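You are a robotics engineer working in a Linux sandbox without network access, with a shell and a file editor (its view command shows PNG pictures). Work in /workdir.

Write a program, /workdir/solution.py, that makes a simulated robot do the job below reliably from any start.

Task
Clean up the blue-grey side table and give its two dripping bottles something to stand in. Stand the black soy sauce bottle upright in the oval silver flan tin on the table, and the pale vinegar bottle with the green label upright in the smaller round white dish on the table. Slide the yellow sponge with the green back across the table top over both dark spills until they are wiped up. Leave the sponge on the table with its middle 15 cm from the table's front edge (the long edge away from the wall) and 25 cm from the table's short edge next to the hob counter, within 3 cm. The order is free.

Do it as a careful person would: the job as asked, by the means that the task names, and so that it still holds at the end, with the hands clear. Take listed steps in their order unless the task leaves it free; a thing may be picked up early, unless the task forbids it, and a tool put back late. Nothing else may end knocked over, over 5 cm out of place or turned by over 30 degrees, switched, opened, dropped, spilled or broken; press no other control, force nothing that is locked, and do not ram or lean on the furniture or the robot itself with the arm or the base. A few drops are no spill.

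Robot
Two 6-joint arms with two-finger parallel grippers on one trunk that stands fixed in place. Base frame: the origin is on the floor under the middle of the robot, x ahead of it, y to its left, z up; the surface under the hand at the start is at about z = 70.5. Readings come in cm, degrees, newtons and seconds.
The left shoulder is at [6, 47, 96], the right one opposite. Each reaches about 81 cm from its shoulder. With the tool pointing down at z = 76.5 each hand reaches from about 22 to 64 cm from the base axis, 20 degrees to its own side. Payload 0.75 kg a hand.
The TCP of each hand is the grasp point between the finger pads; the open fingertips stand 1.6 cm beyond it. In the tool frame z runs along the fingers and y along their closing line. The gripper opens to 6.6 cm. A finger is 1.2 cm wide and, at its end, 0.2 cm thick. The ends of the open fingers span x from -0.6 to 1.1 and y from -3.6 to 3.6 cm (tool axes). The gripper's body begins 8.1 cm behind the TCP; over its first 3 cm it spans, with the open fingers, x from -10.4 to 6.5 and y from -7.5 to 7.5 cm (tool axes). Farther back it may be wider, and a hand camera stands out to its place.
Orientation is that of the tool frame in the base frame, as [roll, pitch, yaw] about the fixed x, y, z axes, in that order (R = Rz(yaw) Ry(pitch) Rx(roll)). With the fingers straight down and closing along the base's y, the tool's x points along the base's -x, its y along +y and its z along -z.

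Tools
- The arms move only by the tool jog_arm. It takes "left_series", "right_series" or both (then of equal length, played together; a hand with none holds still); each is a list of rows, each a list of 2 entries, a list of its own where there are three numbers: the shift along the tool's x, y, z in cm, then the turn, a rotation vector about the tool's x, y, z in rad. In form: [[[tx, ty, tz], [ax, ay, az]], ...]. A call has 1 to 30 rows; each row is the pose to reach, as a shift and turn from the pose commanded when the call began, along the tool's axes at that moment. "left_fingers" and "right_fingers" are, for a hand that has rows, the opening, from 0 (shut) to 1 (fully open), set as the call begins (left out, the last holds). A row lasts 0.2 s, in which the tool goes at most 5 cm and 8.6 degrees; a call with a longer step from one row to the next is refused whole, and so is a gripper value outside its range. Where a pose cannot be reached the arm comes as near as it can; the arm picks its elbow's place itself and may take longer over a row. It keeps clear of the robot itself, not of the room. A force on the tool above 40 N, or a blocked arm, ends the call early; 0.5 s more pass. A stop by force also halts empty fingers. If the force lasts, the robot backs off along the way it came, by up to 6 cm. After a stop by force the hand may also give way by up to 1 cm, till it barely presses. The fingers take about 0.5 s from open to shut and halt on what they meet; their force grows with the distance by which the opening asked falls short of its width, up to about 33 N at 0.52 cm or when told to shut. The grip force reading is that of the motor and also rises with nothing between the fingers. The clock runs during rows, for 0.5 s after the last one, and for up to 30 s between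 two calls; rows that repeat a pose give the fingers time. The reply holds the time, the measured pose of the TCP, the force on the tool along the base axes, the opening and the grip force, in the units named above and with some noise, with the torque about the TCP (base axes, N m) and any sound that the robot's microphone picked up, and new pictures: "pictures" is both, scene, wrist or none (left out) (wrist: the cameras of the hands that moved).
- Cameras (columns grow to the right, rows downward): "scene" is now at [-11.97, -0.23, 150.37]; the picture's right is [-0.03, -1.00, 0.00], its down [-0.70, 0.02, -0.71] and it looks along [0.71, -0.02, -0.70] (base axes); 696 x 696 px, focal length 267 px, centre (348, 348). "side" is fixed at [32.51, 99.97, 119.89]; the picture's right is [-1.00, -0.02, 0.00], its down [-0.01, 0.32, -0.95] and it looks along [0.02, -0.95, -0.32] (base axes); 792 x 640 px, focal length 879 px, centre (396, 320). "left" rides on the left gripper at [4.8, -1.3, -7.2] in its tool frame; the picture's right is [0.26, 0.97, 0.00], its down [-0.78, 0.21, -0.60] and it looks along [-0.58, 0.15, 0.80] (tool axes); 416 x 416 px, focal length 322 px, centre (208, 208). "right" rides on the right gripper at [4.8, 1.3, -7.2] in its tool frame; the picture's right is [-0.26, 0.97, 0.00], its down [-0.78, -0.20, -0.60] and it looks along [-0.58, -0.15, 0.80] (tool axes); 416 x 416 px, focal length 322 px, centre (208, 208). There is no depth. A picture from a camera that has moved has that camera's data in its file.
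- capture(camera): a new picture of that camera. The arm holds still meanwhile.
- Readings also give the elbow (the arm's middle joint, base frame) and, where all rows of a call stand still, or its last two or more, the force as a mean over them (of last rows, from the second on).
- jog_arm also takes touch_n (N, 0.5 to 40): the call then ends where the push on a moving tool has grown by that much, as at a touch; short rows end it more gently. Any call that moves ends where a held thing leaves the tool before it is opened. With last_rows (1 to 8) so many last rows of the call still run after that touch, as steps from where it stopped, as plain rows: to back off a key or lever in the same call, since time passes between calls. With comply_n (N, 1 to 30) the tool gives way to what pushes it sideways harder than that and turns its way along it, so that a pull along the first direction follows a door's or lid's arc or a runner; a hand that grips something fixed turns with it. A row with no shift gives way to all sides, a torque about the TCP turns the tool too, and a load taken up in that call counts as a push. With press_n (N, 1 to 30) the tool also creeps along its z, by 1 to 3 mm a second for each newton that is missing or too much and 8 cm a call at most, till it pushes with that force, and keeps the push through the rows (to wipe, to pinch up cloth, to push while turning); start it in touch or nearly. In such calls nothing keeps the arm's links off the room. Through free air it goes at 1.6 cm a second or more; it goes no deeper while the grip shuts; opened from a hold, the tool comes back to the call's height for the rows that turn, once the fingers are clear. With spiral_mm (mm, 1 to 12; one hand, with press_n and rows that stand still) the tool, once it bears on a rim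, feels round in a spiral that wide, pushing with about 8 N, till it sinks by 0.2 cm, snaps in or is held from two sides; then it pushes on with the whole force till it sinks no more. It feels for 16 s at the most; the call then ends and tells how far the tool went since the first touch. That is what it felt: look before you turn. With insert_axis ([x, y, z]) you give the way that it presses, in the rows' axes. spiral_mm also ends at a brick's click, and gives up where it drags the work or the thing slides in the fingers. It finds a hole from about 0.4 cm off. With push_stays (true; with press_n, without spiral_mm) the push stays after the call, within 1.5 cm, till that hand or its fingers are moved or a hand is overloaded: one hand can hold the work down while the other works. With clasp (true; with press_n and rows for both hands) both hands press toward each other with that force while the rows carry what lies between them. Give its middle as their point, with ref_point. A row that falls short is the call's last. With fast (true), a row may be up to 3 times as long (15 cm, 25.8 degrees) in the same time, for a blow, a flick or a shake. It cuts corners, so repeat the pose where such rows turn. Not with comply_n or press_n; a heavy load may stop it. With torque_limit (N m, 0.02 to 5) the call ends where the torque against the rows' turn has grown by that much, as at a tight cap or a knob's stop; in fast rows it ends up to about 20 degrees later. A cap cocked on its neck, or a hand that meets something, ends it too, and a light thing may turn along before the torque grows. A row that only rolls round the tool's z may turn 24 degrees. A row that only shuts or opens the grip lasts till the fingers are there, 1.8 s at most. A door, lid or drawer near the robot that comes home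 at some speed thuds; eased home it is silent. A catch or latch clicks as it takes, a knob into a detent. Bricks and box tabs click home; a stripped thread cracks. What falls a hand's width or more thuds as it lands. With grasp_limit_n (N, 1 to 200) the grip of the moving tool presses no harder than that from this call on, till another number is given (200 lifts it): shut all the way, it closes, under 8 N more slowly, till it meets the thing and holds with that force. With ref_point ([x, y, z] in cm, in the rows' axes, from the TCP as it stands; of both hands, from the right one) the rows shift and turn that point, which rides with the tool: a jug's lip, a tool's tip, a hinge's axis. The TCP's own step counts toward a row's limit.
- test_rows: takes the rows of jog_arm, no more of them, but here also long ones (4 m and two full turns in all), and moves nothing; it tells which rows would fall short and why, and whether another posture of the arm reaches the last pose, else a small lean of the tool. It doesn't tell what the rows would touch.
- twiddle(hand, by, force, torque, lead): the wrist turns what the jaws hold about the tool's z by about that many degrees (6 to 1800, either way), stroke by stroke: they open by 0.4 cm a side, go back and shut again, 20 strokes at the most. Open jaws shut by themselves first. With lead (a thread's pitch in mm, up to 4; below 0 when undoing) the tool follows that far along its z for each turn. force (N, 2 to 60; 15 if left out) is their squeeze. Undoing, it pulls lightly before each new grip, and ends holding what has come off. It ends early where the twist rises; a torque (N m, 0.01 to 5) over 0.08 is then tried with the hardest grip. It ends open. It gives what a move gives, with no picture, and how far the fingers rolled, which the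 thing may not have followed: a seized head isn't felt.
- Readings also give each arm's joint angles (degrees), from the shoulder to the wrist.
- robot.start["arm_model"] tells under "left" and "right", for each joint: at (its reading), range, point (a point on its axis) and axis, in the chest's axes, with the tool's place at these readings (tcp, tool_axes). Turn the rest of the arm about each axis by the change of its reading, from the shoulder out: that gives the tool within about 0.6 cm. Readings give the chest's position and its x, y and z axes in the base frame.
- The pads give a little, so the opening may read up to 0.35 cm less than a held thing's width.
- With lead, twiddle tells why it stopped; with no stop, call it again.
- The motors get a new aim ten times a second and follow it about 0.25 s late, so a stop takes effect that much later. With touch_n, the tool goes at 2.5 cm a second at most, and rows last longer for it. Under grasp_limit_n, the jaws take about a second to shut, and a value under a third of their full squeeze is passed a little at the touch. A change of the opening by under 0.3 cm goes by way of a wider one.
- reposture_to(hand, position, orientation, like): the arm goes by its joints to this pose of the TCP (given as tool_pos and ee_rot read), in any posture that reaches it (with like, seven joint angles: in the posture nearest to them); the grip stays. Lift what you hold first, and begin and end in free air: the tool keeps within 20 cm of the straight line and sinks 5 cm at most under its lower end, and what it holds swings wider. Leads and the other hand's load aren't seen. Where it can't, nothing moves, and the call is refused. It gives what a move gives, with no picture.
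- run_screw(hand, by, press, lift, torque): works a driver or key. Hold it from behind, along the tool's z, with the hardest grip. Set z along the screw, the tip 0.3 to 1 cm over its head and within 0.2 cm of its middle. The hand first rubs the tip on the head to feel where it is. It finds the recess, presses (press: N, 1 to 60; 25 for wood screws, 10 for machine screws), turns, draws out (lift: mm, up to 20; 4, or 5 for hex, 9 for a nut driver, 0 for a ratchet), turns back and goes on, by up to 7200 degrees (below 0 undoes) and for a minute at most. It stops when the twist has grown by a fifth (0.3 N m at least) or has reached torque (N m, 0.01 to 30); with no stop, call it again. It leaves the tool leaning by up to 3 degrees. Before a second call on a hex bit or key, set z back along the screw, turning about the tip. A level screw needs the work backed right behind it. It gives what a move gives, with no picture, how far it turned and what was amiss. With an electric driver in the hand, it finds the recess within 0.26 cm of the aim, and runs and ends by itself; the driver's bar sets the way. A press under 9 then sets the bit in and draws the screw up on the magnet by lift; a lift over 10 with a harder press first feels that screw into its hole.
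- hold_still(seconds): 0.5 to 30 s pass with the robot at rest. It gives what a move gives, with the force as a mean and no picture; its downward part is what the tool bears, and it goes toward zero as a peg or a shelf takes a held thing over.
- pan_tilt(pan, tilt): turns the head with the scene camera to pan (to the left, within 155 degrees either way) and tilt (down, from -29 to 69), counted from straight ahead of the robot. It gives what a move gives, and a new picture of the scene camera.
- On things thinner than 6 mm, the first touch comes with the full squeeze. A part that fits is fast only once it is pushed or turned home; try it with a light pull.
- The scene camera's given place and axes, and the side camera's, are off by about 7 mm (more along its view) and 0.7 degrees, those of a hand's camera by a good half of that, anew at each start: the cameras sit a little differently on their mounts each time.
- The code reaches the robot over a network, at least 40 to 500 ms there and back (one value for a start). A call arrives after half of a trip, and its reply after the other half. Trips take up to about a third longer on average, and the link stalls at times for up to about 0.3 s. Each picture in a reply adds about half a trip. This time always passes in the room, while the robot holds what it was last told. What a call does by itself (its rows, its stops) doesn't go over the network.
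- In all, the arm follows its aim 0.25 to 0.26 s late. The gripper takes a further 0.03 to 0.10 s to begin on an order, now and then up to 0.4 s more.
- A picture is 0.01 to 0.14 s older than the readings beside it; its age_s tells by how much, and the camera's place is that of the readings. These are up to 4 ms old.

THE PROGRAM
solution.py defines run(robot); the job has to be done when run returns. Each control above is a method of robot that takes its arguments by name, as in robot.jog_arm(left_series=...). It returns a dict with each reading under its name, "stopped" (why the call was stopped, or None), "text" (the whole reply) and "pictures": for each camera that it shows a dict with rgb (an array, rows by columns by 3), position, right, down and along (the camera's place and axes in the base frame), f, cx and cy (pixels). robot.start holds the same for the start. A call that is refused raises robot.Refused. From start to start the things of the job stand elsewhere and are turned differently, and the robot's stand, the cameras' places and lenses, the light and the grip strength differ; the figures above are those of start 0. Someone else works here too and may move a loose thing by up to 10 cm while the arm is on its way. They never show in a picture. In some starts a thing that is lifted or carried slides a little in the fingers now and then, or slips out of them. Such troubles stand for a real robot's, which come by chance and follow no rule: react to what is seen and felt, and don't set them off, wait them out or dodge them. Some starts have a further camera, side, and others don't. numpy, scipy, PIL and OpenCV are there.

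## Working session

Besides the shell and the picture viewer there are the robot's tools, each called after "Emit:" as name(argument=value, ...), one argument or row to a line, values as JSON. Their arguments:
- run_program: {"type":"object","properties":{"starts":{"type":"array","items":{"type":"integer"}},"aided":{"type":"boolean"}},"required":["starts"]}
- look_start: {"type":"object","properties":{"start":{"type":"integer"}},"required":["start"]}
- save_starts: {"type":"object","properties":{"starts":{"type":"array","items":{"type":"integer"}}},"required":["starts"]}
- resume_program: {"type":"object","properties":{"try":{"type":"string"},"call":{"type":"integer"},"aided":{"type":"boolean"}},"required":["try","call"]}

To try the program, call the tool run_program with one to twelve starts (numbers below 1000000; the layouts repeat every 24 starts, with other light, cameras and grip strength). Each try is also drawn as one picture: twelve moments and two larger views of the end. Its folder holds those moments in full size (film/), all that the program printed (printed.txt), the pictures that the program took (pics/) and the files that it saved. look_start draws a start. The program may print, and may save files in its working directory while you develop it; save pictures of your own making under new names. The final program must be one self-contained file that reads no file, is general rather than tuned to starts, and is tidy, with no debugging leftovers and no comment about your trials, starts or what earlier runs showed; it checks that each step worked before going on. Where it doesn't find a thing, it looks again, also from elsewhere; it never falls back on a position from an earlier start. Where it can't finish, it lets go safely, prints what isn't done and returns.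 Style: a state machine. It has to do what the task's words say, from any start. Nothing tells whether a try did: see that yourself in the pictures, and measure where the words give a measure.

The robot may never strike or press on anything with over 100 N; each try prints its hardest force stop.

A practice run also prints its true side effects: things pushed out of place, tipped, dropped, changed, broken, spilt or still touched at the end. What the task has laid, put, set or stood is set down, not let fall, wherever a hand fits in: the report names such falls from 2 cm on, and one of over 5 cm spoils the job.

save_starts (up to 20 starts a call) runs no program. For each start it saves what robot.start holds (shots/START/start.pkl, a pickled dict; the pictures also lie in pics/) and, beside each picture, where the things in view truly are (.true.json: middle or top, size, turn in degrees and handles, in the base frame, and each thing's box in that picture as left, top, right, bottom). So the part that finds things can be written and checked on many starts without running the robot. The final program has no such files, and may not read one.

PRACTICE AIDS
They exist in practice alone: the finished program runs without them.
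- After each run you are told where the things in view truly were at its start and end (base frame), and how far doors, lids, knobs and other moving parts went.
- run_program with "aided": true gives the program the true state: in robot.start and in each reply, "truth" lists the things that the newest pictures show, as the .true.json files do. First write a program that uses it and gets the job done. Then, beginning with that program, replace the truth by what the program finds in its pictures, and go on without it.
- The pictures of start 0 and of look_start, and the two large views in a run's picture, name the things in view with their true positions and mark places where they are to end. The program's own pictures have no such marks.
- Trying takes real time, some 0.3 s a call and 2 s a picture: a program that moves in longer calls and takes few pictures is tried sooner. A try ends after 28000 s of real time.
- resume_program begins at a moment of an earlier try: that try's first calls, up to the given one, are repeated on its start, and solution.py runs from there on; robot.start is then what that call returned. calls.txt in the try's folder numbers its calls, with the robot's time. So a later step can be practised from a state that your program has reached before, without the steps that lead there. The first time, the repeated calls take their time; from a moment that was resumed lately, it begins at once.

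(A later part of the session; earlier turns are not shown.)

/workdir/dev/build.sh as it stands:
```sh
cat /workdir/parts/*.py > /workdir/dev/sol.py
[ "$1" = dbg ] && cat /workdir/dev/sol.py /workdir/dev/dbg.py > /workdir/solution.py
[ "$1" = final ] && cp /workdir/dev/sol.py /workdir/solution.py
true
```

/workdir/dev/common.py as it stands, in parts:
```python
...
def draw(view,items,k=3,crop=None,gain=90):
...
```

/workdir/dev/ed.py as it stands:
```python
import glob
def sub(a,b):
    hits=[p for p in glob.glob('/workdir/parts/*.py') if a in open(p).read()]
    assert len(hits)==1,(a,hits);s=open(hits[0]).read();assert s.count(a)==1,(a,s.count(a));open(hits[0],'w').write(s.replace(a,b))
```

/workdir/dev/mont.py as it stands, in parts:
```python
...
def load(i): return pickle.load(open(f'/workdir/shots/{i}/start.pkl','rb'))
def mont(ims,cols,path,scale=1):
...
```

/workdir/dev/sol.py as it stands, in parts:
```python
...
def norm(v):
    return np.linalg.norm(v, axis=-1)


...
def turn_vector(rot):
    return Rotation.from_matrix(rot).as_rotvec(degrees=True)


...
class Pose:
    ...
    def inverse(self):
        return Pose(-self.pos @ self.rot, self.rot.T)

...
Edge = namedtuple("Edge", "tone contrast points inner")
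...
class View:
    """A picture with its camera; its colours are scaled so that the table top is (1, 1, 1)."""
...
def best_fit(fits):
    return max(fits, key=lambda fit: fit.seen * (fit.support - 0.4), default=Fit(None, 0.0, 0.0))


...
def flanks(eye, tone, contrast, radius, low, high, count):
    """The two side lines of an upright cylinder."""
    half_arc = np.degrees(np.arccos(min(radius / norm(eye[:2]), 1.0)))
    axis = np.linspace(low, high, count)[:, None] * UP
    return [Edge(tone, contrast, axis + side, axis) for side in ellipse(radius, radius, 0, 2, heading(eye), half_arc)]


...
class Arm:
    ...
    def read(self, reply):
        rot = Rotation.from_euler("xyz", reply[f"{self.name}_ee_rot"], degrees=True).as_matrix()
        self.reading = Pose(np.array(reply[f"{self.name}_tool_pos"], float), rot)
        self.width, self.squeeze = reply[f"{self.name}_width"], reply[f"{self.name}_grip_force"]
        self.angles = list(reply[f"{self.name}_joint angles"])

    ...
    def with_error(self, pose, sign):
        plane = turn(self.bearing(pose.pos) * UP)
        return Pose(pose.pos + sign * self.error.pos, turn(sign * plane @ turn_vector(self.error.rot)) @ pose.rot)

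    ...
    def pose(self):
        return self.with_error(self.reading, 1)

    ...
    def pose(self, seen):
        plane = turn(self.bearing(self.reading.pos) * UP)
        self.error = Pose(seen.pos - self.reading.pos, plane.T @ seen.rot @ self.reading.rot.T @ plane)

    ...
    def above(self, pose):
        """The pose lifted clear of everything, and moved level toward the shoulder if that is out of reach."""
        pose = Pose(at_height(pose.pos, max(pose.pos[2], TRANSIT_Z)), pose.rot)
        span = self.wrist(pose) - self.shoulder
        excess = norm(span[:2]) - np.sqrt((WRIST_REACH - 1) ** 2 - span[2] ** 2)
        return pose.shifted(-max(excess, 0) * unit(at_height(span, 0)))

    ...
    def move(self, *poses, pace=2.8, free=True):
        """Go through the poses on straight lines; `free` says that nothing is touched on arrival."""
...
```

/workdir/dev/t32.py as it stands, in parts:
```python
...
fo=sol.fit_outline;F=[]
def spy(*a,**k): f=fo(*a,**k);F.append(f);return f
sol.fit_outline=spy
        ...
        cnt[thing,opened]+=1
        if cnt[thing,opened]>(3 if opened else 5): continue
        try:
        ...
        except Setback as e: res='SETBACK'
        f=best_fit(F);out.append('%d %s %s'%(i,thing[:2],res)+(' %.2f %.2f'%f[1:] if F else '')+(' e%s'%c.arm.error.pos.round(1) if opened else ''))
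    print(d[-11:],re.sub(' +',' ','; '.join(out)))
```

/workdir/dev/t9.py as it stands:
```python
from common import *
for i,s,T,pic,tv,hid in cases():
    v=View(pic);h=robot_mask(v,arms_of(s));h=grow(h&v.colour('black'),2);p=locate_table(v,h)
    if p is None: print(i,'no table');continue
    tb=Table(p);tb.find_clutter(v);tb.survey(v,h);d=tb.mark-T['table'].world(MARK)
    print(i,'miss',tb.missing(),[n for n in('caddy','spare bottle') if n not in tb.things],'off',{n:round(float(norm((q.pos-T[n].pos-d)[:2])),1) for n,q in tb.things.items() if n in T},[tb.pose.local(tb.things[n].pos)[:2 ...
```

```bash
cd /workdir/dev; python - <<'E'
s=open('t32.py').read()
s=s.replace("def spy(*a,**k): f=fo(*a,**k);F.append(f);return f","ims=[];V=[]\ndef spy(*a,**k): f=fo(*a,**k);F.append(f);V[:]=a[:2];return f")
s=s.replace("if cnt[thing,opened]>(3 if opened else 5): continue","if cnt[thing,opened]>(4 if opened else 5) or cnt[thing,True]>4: continue")
s=s.replace("        f=best_fit(F);","        f=best_fit(F)\n        if d[-2:]+'/%d'%i in sys.argv[2].split(','): V[0].rgb=(np.float32(r['pictures'][k['camera']]['rgb'])/255)**.6*255/90;ims.append(draw(V[0],[(V[1],f.pose)],1))\n        ")
s=s.replace("    print(d[-11:]","    if len(sys.argv)>3: print(d[-11:]")+"if ims: mont(ims,3,'/workdir/v/a.png',1)\n"
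open('t32.py','w').write(s)
E
python t32.py 007 34/12,35/45,35/51,36/10,34/106,37/30
```

```text
(no output)
```

View /workdir/v/a.png

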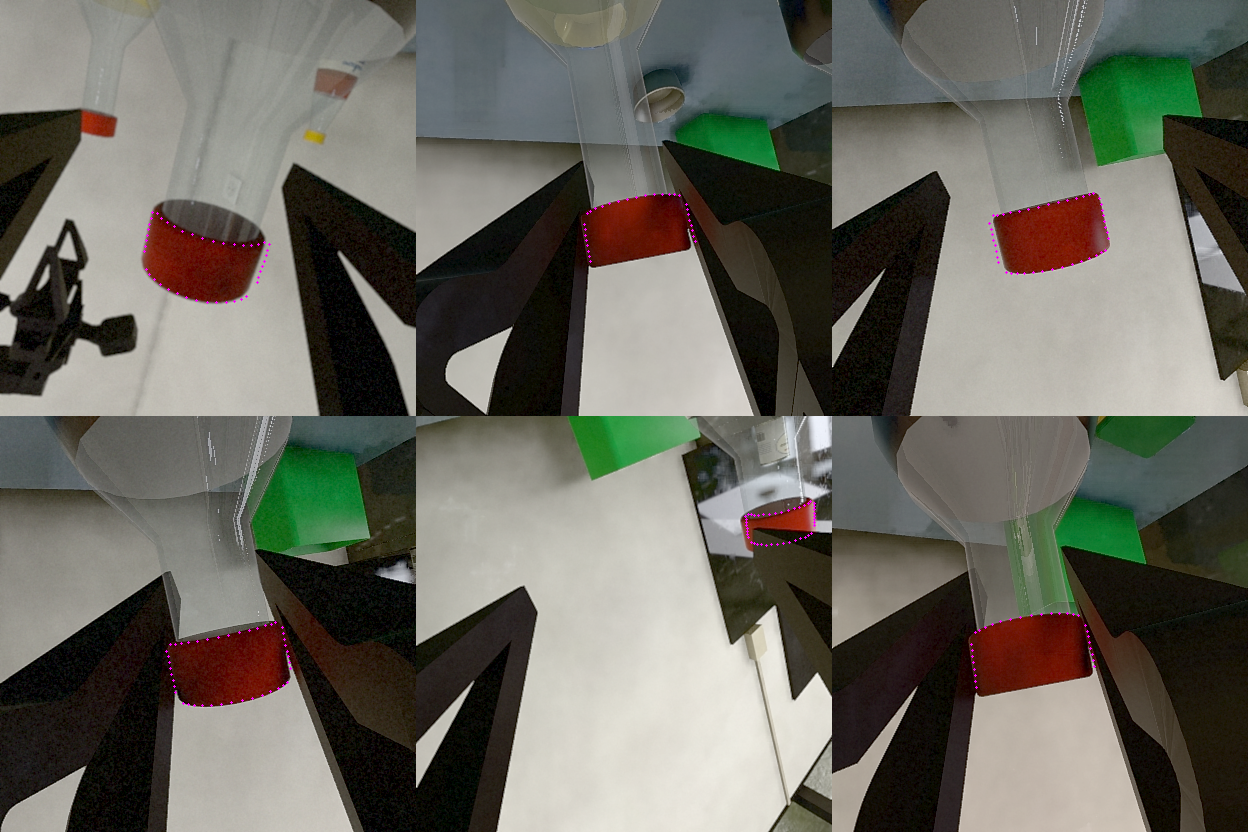

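```bash
cd /workdir/dev; python - <<'E'
from common import *
for d in sorted(glob.glob('/workdir/runs/00[57]*')):
    L=pickle.load(open(d+'/log.pkl','rb'));o=[]
    for i,(n,k,r) in enumerate(L):
        if n=='capture' and k['camera']!='scene' and L[i-1][2].get(k['camera']+'_width',6.6)<2.8 and len(o)<3:
            cam=k['camera'];v=View(r['pictures'][cam],None,View(L[0][2]['pictures'][cam]).white);c=np.median(v.rgb[380:400,200:240].reshape(-1,3),0);o.append('%s %.2f'%(c,c[0]/c[1]))
    print(d[-8:],*o)
E
python t9.py | tail -4
python - <<'E'
from ed import sub
sub('"red": (1, -1, 0),','"red": (1, -1.25, 0),')
E
sh build.sh; python t9.py | tail -4; python t32.py 007 x v | sed 's/[0-9]* sp True; //g; s/ 1.00 / /g'
```

```text
5_start0 [2.96 2.58 2.35] 1.15 [2.99 2.6  2.37] 1.15 [2.75 2.4  2.18] 1.15
5_start3 [3.29 2.67 2.41] 1.23 [3.13 2.54 2.28] 1.23 [3.07 2.53 2.26] 1.21
_start26 [2.38 1.94 1.83] 1.22 [2.46 2.   1.89] 1.23 [2.39 1.97 1.84] 1.21
_start33 [2.05 1.81 1.66] 1.14 [1.87 1.64 1.5 ] 1.14 [1.97 1.73 1.58] 1.14
_start34 [2.18 1.9  1.71] 1.15 [2.16 1.88 1.7 ] 1.15 [2.04 1.78 1.61] 1.15
_start35 [2.19 1.95 1.79] 1.12 [2.03 1.82 1.67] 1.11 [2.31 2.08 1.92] 1.11
_start36 [2.11 1.86 1.72] 1.13 [2.13 1.87 1.74] 1.14 [1.95 1.72 1.58] 1.13
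_start37 [2.45 2.15 1.99] 1.14 [2.49 2.19 2.03] 1.14 [2.13 1.86 1.72] 1.15
16 miss ['dish'] ['spare bottle'] off {'soy': 0.1, 'vinegar': 0.2, 'sponge': 0.3, 'tin': 0.4} [[27.0, 31.0]] [0.06, 0.07]
17 miss [] [] off {'soy': 0.8, 'vinegar': 0.9, 'sponge': 0.6, 'tin': 0.7, 'dish': 0.8} [[17.0, 34.0], [7.0, -31.0]] [0.05, 0.06]
18 miss [] [] off {'soy': 0.4, 'vinegar': 0.3, 'sponge': 0.1, 'tin': 0.2, 'dish': 0.2} [[17.0, 35.0], [7.0, -31.0]] [0.08, 0.09]
19 miss [] [] off {'soy': 0.3, 'vinegar': 0.2, 'sponge': 0.4, 'tin': 0.3, 'dish': 0.1} [[33.0, 30.0], [7.0, -30.0]] [0.05, 0.08]
16 miss ['dish'] ['spare bottle'] off {'soy': 0.1, 'vinegar': 0.2, 'sponge': 0.3, 'tin': 0.3} [[27.0, 31.0]] [0.06, 0.07]
17 miss [] [] off {'soy': 0.8, 'vinegar': 0.9, 'sponge': 0.6, 'tin': 0.7, 'dish': 0.8} [[17.0, 34.0], [7.0, -31.0]] [0.05, 0.06]
18 miss [] [] off {'soy': 0.4, 'vinegar': 0.3, 'sponge': 0.1, 'tin': 0.2, 'dish': 0.2} [[17.0, 35.0], [7.0, -31.0]] [0.08, 0.09]
19 miss [] [] off {'soy': 0.3, 'vinegar': 0.2, 'sponge': 0.4, 'tin': 0.3, 'dish': 0.1} [[33.0, 30.0], [7.0, -30.0]] [0.05, 0.08]
007_start26 10 so True 1.00 e[ 1.8 1. -1.3]; 12 so True 0.95 e[ 2.1 0.9 -0.9]; 15 so [-0.2 -0.1 -1.2] 0.86; 17 so [-0.2 -0.1 -1.2] 0.84; 20 so [-0.2 -0.1 -1.3] 0.84; 29 so [-0.3 -0.1 -1.2] 0.77; 37 sp True 0.97 e[ 1.3 2.2 -0.7]; 61 vi True 1.00 e[ 1.2 0.6 -0. ]; 63 vi True 1.00 e[0.8 0.8 0.1]; 66 vi [-0.5 0. -1. ] 0.73; 68 vi [-0.5 0. -1. ] 0.73; 71 vi [-0.5 0. -1. ] 0.70; 74 vi [-0.3 0. -1.3] 0.80; 80 vi [-0.5 0. -1. ] 0.70
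007_start33 10 so True 1.00 e[-0.8 2.1 1.5]; 17 so True 0.95 e[-0.7 2.1 1.5]; 24 so True 0.95 e[-0.7 2.1 1.5]; 31 so True 0.95 e[-0.7 2.1 1.5]; 59 sp True 0.88 e[ 1.9 1. -0.1]; 91 vi True 1.00 e[1. 1.2 0.7]; 93 vi True 1.00 e[0.7 1. 0.6]; 96 vi [-0.3 -0. -1.3] 0.75; 98 vi [-0.3 -0. -1.3] 0.70; 101 vi [-0.3 -0. -1.3] 0.73; 107 vi [-0.4 -0. -1.3] 0.75
007_start34 10 so True 1.00 e[ 0.7 -0.2 0.5]; 12 so True 0.61 e[ 0.1 -0.3 0.5]; 19 so True 1.00 e[ 0.7 -0.2 0.5]; 21 so True 0.68 e[ 0.1 -0.3 0.5]; 73 sp True 1.00 e[-0.3 -0.5 -0.1]; 99 vi True 1.00 e[-0.9 0.1 1. ]; 101 vi True 1.00 e[-0.8 -0.6 0.7]; 104 vi [-0.4 0. -0.9] 0.70; 106 vi [-0.4 0. -0.9] 0.70; 109 vi [-0.2 0. -1.1] 0.77; 112 vi [-0.4 0. -0.9] 0.73; 118 vi [-0.4 0. -0.9] 0.73
007_start35 10 sp True 1.00 e[ 0.2 -0.8 -0.1]; 43 so True 1.00 e[ 0.9 -0.4 -0.6]; 45 so True 1.00 e[ 0.6 -0.3 -0.3]; 48 so [-0.2 -0. -1.3] 0.68; 51 so [-0.2 -0. -1.3] 0.68; 54 so [-0.3 0. -1.3] 0.82; 63 so [-0.3 -0. -1.2] 0.82; 71 vi True 1.00 e[-0. -0.3 -0.6]; 73 vi True 1.00 e[ 0.1 -0.2 -0.3]; 76 vi [-0.3 0.1 -1.3] 0.82; 78 vi [-0.4 0. -1.2] 0.73; 81 vi [-0.3 0. -1.2] 0.70; 87 vi [-0.4 0.1 -1.2] 0.73
007_start36 10 so SETBACK 0.23 0.80 e[0. 0. 0.]; 17 so SETBACK 0.02 0.00 e[0. 0. 0.]; 24 so SETBACK 0.02 0.00 e[0. 0. 0.]; 31 so SETBACK 0.07 0.00 e[0. 0. 0.]; 59 sp True 0.91 e[ 2.4 -0.5 0.2]; 71 sp True 0.95 e[ 2.5 -0.5 0.2]; 83 sp True 0.95 e[ 2.5 -0.5 0.3]; 95 sp True 0.97 e[ 2.5 -0.5 0.3]; 143 vi True 1.00 e[ 3. -2.1 0. ]; 145 vi True 1.00 e[ 2.5 -2.2 0.2]; 148 vi [-0.2 0. -1.1] 0.75; 150 vi [-0.2 0. -1.1] 0.68; 153 vi [-0.3 -0. -1.1] 0.80; 160 vi [-0.3 -0. -1.2] 0.73
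007_start37 10 so True 1.00 e[-0.4 1.7 0.7]; 12 so True 1.00 e[-0.7 1.6 0.7]; 15 so [-0.4 0.1 -1.2] 0.83; 23 so True 1.00 e[-0.4 1.8 0.7]; 25 so True 1.00 e[-0.7 1.6 0.7]; 28 so [-0.4 0.1 -1.2] 0.83; 30 so [-0.4 0.1 -1.2] 0.80; 33 so [-0.4 0.1 -1.2] 0.83; 42 so [-0.5 0.1 -1.1] 0.84; 50 sp True 0.97 e[ 0.1 -0.1 -0.1]; 82 vi True 1.00 e[-0.1 1.7 0.7]; 84 vi True 0.97 e[-0.4 1.6 0.5]; 87 vi [-0.2 0.1 -1.2] 0.80; 95 vi True 1.00 e[-0.1 1.7 0.6]; 97 vi True 0.91 e[-0.4 1.6 0.5]; 100 vi [-0.3 0.1 -1.2] 0.73; 102 vi [-0.4 0.1 -1.2] 0.80
```

```bash
cd /workdir/dev; python - <<'E'
from ed import sub
sub('"red": (1, -1.25, 0),','"red": (1, -1.3, 0),')
sub('flanks(eye, "red", 0.15,','flanks(eye, "red", 0.1,')
sub('Edge("red", 0.15,','Edge("red", 0.1,')
sub('''        error = self.arm.reading.inverse() @ pose
        if norm(error.pos) > 7 or norm(turn_vector(error.rot)) > 18:
''','''        change = self.arm.pose.inverse() @ pose
        if norm(change.pos) > 7 or norm(turn_vector(change.rot)) > 18:
''')
sub('''            self.move(self.above(self.pose), self.home)
        self.error = Pose(self.error.pos)
''','''            self.move(self.above(self.pose), self.with_error(self.home, 1))
        self.error = Pose(np.zeros(3))
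''')
E
sh build.sh; python t9.py | cut -c1-120| head -16; python t32.py 007_start3[45] x v | sed 's/[0-9]* sp True; //g; s/ 1.00 / /g'; python mock.py | grep -v "job is done"
```

```text
0 miss [] ['caddy'] off {'soy': 0.5, 'vinegar': 0.6, 'sponge': 0.6, 'tin': 0.4, 'dish': 0.5} [[8.0, -30.0]] [0.06, 0.07]
1 miss [] ['caddy', 'spare bottle'] off {'soy': 0.3, 'vinegar': 0.7, 'sponge': 0.3, 'tin': 0.5, 'dish': 0.8} [] [0.06, 0
2 miss [] [] off {'soy': 0.8, 'vinegar': 1.5, 'sponge': 0.4, 'tin': 0.9, 'dish': 1.3} [[16.0, 35.0], [5.0, -29.0]] [0.07
3 miss [] ['spare bottle'] off {'soy': 0.7, 'vinegar': 0.7, 'sponge': 0.8, 'tin': 0.9, 'dish': 1.0} [[16.0, 35.0]] [0.05
4 miss [] [] off {'soy': 0.5, 'vinegar': 0.5, 'sponge': 0.4, 'tin': 0.5, 'dish': 0.5} [[17.0, 36.0], [5.0, -30.0]] [0.07
5 miss [] ['spare bottle'] off {'soy': 0.4, 'vinegar': 1.2, 'sponge': 0.3, 'tin': 0.4, 'dish': 1.2} [[18.0, 41.0]] [0.06
6 miss [] ['spare bottle'] off {'soy': 0.4, 'vinegar': 0.7, 'sponge': 0.2, 'tin': 0.3, 'dish': 0.4} [[17.0, 35.0]] [0.05
7 miss [] [] off {'soy': 0.3, 'vinegar': 0.3, 'sponge': 0.2, 'tin': 0.1, 'dish': 0.2} [[19.0, 43.0], [7.0, -30.0]] [0.06
8 miss [] [] off {'soy': 0.5, 'vinegar': 0.7, 'sponge': 0.3, 'tin': 0.2, 'dish': 0.7} [[17.0, 35.0], [7.0, -30.0]] [0.06
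9 miss [] ['caddy'] off {'soy': 0.8, 'vinegar': 0.7, 'sponge': 0.4, 'tin': 0.4, 'dish': 0.4} [[7.0, -31.0]] [0.06, 0.08]
10 miss [] [] off {'soy': 0.3, 'vinegar': 0.9, 'sponge': 0.5, 'tin': 0.8, 'dish': 0.8} [[18.0, 41.0], [7.0, -31.0]] [0.0
11 miss [] ['caddy', 'spare bottle'] off {'soy': 0.1, 'vinegar': 0.1, 'sponge': 0.1, 'tin': 0.2, 'dish': 0.1} [] [0.07, 
12 miss ['sponge'] ['caddy'] off {'soy': 0.4, 'vinegar': 0.5, 'tin': 0.5, 'dish': 0.4} [[8.0, -30.0]] [0.05, 0.05]
13 miss [] ['caddy', 'spare bottle'] off {'soy': 0.5, 'vinegar': 0.5, 'sponge': 0.5, 'tin': 0.6, 'dish': 0.7} [] [0.06, 
14 miss [] ['caddy', 'spare bottle'] off {'soy': 0.4, 'vinegar': 0.6, 'sponge': 0.2, 'tin': 0.2, 'dish': 0.6} [] [0.05, 
15 miss [] ['caddy', 'spare bottle'] off {'soy': 0.1, 'vinegar': 0.1, 'sponge': 0.2, 'tin': 0.0, 'dish': 0.3} [] [0.05, 
007_start34 10 so True 1.00 e[ 0.8 -0.2 0.5]; 12 so True 0.80 e[ 0.1 -0.4 0.5]; 19 so True 1.00 e[ 0.7 -0.2 0.5]; 21 so True 0.70 e[ 0.1 -0.4 0.5]; 73 sp True 1.00 e[-0.3 -0.5 -0.1]; 99 vi True 1.00 e[-0.9 0.1 1. ]; 101 vi True 1.00 e[-0.8 -0.6 0.7]; 104 vi [-0.2 0. -1.1] 0.87; 106 vi [-0.2 0. -1.1] 0.83; 109 vi [-0.2 0. -1.1] 0.87; 112 vi [-0.2 0. -1.1] 0.83; 118 vi [-0.2 0. -1.1] 0.90
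007_start35 10 sp True 1.00 e[ 0.2 -0.8 -0.1]; 43 so True 1.00 e[ 0.9 -0.4 -0.6]; 45 so True 1.00 e[ 0.6 -0.3 -0.3]; 48 so [-0.2 0.1 -1.4] 0.91; 51 so [-0.2 0.1 -1.4] 0.86; 54 so [-0.2 0.1 -1.3] 0.89; 63 so [-0.3 0. -1.2] 0.91; 71 vi True 1.00 e[-0. -0.3 -0.6]; 73 vi True 1.00 e[ 0.1 -0.2 -0.3]; 76 vi [-0.3 0.2 -1.2] 0.95; 78 vi [-0.3 0.1 -1.3] 0.84; 81 vi [-0.3 -0. -1.2] 0.75; 87 vi [-0.3 0.1 -1.3] 0.82
0 () sim 132 calls 45 room 2.9 reach 53.1 cpu 1.2 {'sponge': 1, 'soy': 1, 'vinegar': 1}
1 () sim 132 calls 45 room 2.9 reach 55.2 cpu 1.3 {'soy': 1, 'sponge': 1, 'vinegar': 1}
2 () sim 130 calls 45 room 2.8 reach 55.7 cpu 1.2 {'soy': 1, 'sponge': 1, 'vinegar': 1}
3 () sim 136 calls 46 room 2.9 reach 55.2 cpu 1.4 {'soy': 1, 'sponge': 1, 'vinegar': 1}
4 () sim 132 calls 45 room 2.7 reach 55.2 cpu 1.2 {'sponge': 1, 'soy': 1, 'vinegar': 1}
5 () sim 130 calls 45 room 2.8 reach 55.7 cpu 1.3 {'soy': 1, 'sponge': 1, 'vinegar': 1}
6 () sim 132 calls 45 room 2.7 reach 53.6 cpu 1.2 {'soy': 1, 'sponge': 1, 'vinegar': 1}
7 () sim 128 calls 45 room 2.7 reach 55.2 cpu 1.2 {'soy': 1, 'sponge': 1, 'vinegar': 1}
8 () sim 135 calls 45 room 2.2 reach 57.3 cpu 1.3 {'soy': 1, 'sponge': 1, 'vinegar': 1}
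9 () sim 133 calls 45 room 2.8 reach 55.2 cpu 1.3 {'soy': 1, 'sponge': 1, 'vinegar': 1}
10 () sim 135 calls 45 room 2.9 reach 55.2 cpu 1.4 {'soy': 1, 'sponge': 1, 'vinegar': 1}
11 () sim 134 calls 46 room 2.2 reach 55.2 cpu 2.3 {'sponge': 1, 'soy': 1, 'vinegar': 1}
12 () sim 134 calls 45 room 2.9 reach 55.2 cpu 1.3 {'soy': 1, 'sponge': 1, 'vinegar': 1}
13 () sim 132 calls 45 room 2.6 reach 55.2 cpu 1.3 {'soy': 1, 'sponge': 1, 'vinegar': 1}
14 () sim 131 calls 45 room 2.9 reach 55.2 cpu 1.3 {'soy': 1, 'sponge': 1, 'vinegar': 1}
15 () sim 132 calls 45 room 2.8 reach 55.2 cpu 1.4 {'soy': 1, 'sponge': 1, 'vinegar': 1}
16 () sim 136 calls 45 room 1.8 reach 55.2 cpu 1.4 {'soy': 1, 'sponge': 1, 'vinegar': 1}
17 () sim 131 calls 45 room 2.9 reach 55.2 cpu 1.3 {'soy': 1, 'sponge': 1, 'vinegar': 1}
18 () sim 131 calls 45 room 2.8 reach 55.2 cpu 1.5 {'soy': 1, 'sponge': 1, 'vinegar': 1}
19 () sim 133 calls 46 room 2.3 reach 53.7 cpu 1.3 {'soy': 1, 'sponge': 1, 'vinegar': 1}
```

```bash
cd /workdir/dev; (timeout 500 python mock.py stop > /tmp/ms.txt 2>&1 &  timeout 500 python mock.py jit > /tmp/mj.txt 2>&1 & timeout 500 python mock.py jit > /tmp/mj2.txt 2>&1; wait); grep -v "job is done" /tmp/ms.txt | sed 's/the \(left\|right\) arm was stopped: force//' | tr '\n' ' ' | sed 's/} /}\n/g' | cut -c1-200; for f in /tmp/mj.txt /tmp/mj2.txt; do grep -v "job is done" $f | tr '\n' ' ' | sed 's/} /}\n/g; s/ \+/ /g' | sed "s/'[a-z]*': 1,\? \?//g" | cut -c1-260; done
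```

```text
TAKE_BOTTLE:  0 (36, 67) sim 148 calls 50 room 2.9 reach 53.1 cpu 2.4 {'sponge': 1, 'soy': 1, 'vinegar': 2}
STAND_BOTTLE:  1 (42, 64) sim 171 calls 63 room 2.9 reach 55.2 cpu 2.4 {'soy': 1, 'sponge': 1, 'vinegar': 2}
WIPE:  WIPE:  2 (38, 26) sim 217 calls 67 room 2.8 reach 55.7 cpu 1.9 {'soy': 1, 'sponge': 3, 'vinegar': 1}
PRESS_SPONGE:  3 (62, 21) sim 152 calls 51 room 2.9 reach 55.2 cpu 1.5 {'soy': 1, 'sponge': 2, 'vinegar': 1}
TAKE_BOTTLE:  TAKE_BOTTLE:  4 (37, 33) sim 153 calls 51 room 2.7 reach 55.2 cpu 1.4 {'sponge': 1, 'soy': 1, 'vinegar': 3}
STAND_BOTTLE:  STAND_BOTTLE:  5 (17, 41) sim 169 calls 62 room 2.8 reach 55.7 cpu 2.6 {'soy': 1, 'sponge': 1, 'vinegar': 2}
STAND_BOTTLE:  PLACE_SPONGE:  6 (49, 14) sim 198 calls 73 room 2.7 reach 53.6 cpu 3.8 {'soy': 2, 'sponge': 2, 'vinegar': 1}
STAND_BOTTLE:  STAND_BOTTLE:  7 (26, 10) sim 205 calls 77 room 2.7 reach 55.2 cpu 4.1 {'soy': 3, 'sponge': 1, 'vinegar': 1}
WIPE:  8 (65, 28) sim 183 calls 57 room 2.2 reach 57.3 cpu 3.1 {'soy': 1, 'sponge': 2, 'vinegar': 1}
STAND_BOTTLE:  STAND_BOTTLE:  9 (41, 17) sim 172 calls 62 room 2.8 reach 55.2 cpu 1.5 {'soy': 1, 'sponge': 1, 'vinegar': 2}
10 (54, 65) sim 135 calls 45 room 2.9 reach 55.2 cpu 1.3 {'soy': 1, 'sponge': 1, 'vinegar': 1}
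11 (47, 50) sim 134 calls 46 room 2.2 reach 55.2 cpu 2.2 {'sponge': 1, 'soy': 1, 'vinegar': 1}
TAKE_BOTTLE:  12 (68, 7) sim 155 calls 52 room 2.9 reach 55.2 cpu 1.5 {'soy': 2, 'sponge': 1, 'vinegar': 1}
TAKE_BOTTLE:  LOOK:  13 (33, 34) sim 137 calls 47 room 2.6 reach 55.2 cpu 1.3 {'soy': 1, 'sponge': 1, 'vinegar': 2}
STAND_BOTTLE:  LOOK:  14 (48, 10) sim 170 calls 61 room 2.8 reach 55.2 cpu 3.3 {'soy': 2, 'sponge': 1, 'vinegar': 1}
TAKE_BOTTLE:  LOOK:  15 (6, 5) sim 151 calls 50 room 2.8 reach 55.2 cpu 3.2 {'soy': 2, 'sponge': 1, 'vinegar': 1}
PRESS_SPONGE:  16 (62, 20) sim 148 calls 48 room 1.8 reach 55.2 cpu 2.3 {'soy': 1, 'sponge': 2, 'vinegar': 1}
STAND_BOTTLE:  PRESS_SPONGE:  17 (11, 38) sim 187 calls 67 room 2.7 reach 55.2 cpu 2.4 {'soy': 2, 'sponge': 2, 'vinegar': 1}
18 (58, 58) sim 131 calls 45 room 2.8 reach 55.2 cpu 1.2 {'soy': 1, 'sponge': 1, 'vinegar': 1}
19 (61, 66) sim 133 calls 46 room 2.3 reach 53.7 cpu 1.3 {'soy': 1, 'sponge': 1, 'vinegar': 1}
 moved sponge [-4.36 25.86] 0 () sim 132 calls 45 room 2.9 reach 55.2 cpu 1.5 {}
 moved vinegar [-16.33 -27.25] 1 () sim 131 calls 45 room 2.9 reach 55.2 cpu 1.2 {}
 moved dish [-14.44 -16.67] 2 () sim 129 calls 45 room 2.8 reach 55.7 cpu 1.1 {}
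 moved dish [-12.73 1.46] 3 () sim 136 calls 46 room 2.9 reach 55.2 cpu 2.6 {}
 moved sponge [-17.56 20.63] 4 () sim 131 calls 45 room 2.7 reach 55.2 cpu 2.5 {}
 moved soy [-21.3 -6.44] 5 () sim 130 calls 45 room 2.7 reach 55.7 cpu 1.9 {}
 moved soy [-25.88 6.6 ] 6 () sim 132 calls 45 room 2.7 reach 53.6 cpu 2.4 {}
 moved sponge [-2.78 25.28] 7 () sim 130 calls 45 room 2.7 reach 55.2 cpu 2.5 {}
 moved soy [-23.07 6.37] 8 () sim 133 calls 45 room 2.9 reach 57.3 cpu 2.6 {}
 moved sponge [-2.07 14.25] 9 () sim 134 calls 45 room 2.8 reach 55.2 cpu 2.6 {}
 moved vinegar [-20.54 -12.84] 10 () sim 134 calls 45 room 2.9 reach 55.2 cpu 2.6 {}
 moved dish [ 5.32 -8.35] 11 () sim 137 calls 46 room 2.2 reach 55.2 cpu 5.3 {}
 moved dish [ -7.48 -34.16] 12 () sim 134 calls 45 room 2.9 reach 55.2 cpu 2.4 {}
 moved tin [-2.72 -6.5 ] 13 () sim 131 calls 45 room 2.7 reach 55.2 cpu 1.2 {}
 moved vinegar [-12.55 -17.81] 14 () sim 130 calls 45 room 2.9 reach 55.2 cpu 1.2 {}
 moved vinegar [-11.47 -27.85] 15 () sim 132 calls 45 room 2.8 reach 55.2 cpu 1.2 {}
 moved tin [-14.16 7.03] 16 () sim 136 calls 45 room -0.1 reach 55.2 cpu 47.1 {}
 moved dish [-17.9 -25.69] 17 () sim 131 calls 45 room 2.9 reach 55.2 cpu 1.1 {}
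 moved tin [-5.14 -3.44] 18 () sim 131 calls 45 room 2.7 reach 55.2 cpu 1.1 {}
 moved dish [ -5.1 -27.34] 19 () sim 132 calls 46 room 2.3 reach 53.7 cpu 1.2 {}
 moved tin [-9.84 4.2 ] 0 () sim 132 calls 45 room 2.7 reach 53.1 cpu 2.6 {}
 moved dish [ -0.81 -11.03] 1 () sim 133 calls 45 room 2.9 reach 55.2 cpu 2.7 {}
 moved tin [ 4.13 -2.28] 2 () sim 131 calls 45 room 2.8 reach 55.7 cpu 2.5 {}
 moved vinegar [-25.13 -27.44] 3 () sim 136 calls 46 room 2.9 reach 55.2 cpu 2.9 {}
 moved dish [ 0.86 -16.01] 4 () sim 131 calls 45 room 2.7 reach 55.2 cpu 1.3 {}
 moved sponge [-3.61 11.3 ] 5 () sim 132 calls 45 room 2.8 reach 55.7 cpu 1.3 {}
 moved soy [-22.58 -7.06] 6 () sim 132 calls 45 room 2.7 reach 53.6 cpu 1.1 {}
 moved tin [2.09 8.9 ] 7 () sim 133 calls 45 room 2.9 reach 55.2 cpu 1.2 {}
 moved sponge [-10.14 24.17] 8 () sim 134 calls 45 room 2.2 reach 57.3 cpu 1.2 {}
 moved sponge [-7.63 21.07] 9 () sim 132 calls 45 room 2.8 reach 55.2 cpu 1.2 {}
 moved tin [ 3.46 11.68] 10 () sim 134 calls 45 room 2.8 reach 55.2 cpu 1.2 {}
 moved dish [ 0.09 -6.2 ] 11 () sim 137 calls 46 room 2.2 reach 55.2 cpu 2.5 {}
 moved soy [-19.07 5.58] 12 () sim 133 calls 45 room 2.8 reach 55.2 cpu 1.5 {}
 moved tin [-5.26 -5.85] 13 () sim 130 calls 45 room 2.8 reach 55.2 cpu 2.6 {}
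 moved tin [-2.35 11.32] 14 () sim 131 calls 45 room 2.8 reach 53.9 cpu 2.7 {}
 moved tin [0.14 0.3 ] 15 () sim 137 calls 46 room 2.8 reach 55.2 cpu 2.9 {}
 moved dish [ 13.31 -18.05] 16 () sim 136 calls 45 room 1.8 reach 56.2 cpu 3.6 {}
 moved sponge [-10.62 22.01] 17 () sim 130 calls 45 room 2.9 reach 53.1 cpu 2.1 {}
 moved tin [-4.56 -4.86] 18 () sim 131 calls 45 room 2.8 reach 55.2 cpu 2.0 {}
 moved tin [-9.29 7.65] 19 () sim 131 calls 45 room 2.2 reach 53.1 cpu 2.0 {}
```

```bash
cd /workdir; sh dev/build.sh dbg; python -c "import solution"
```

```text
(no output)
```

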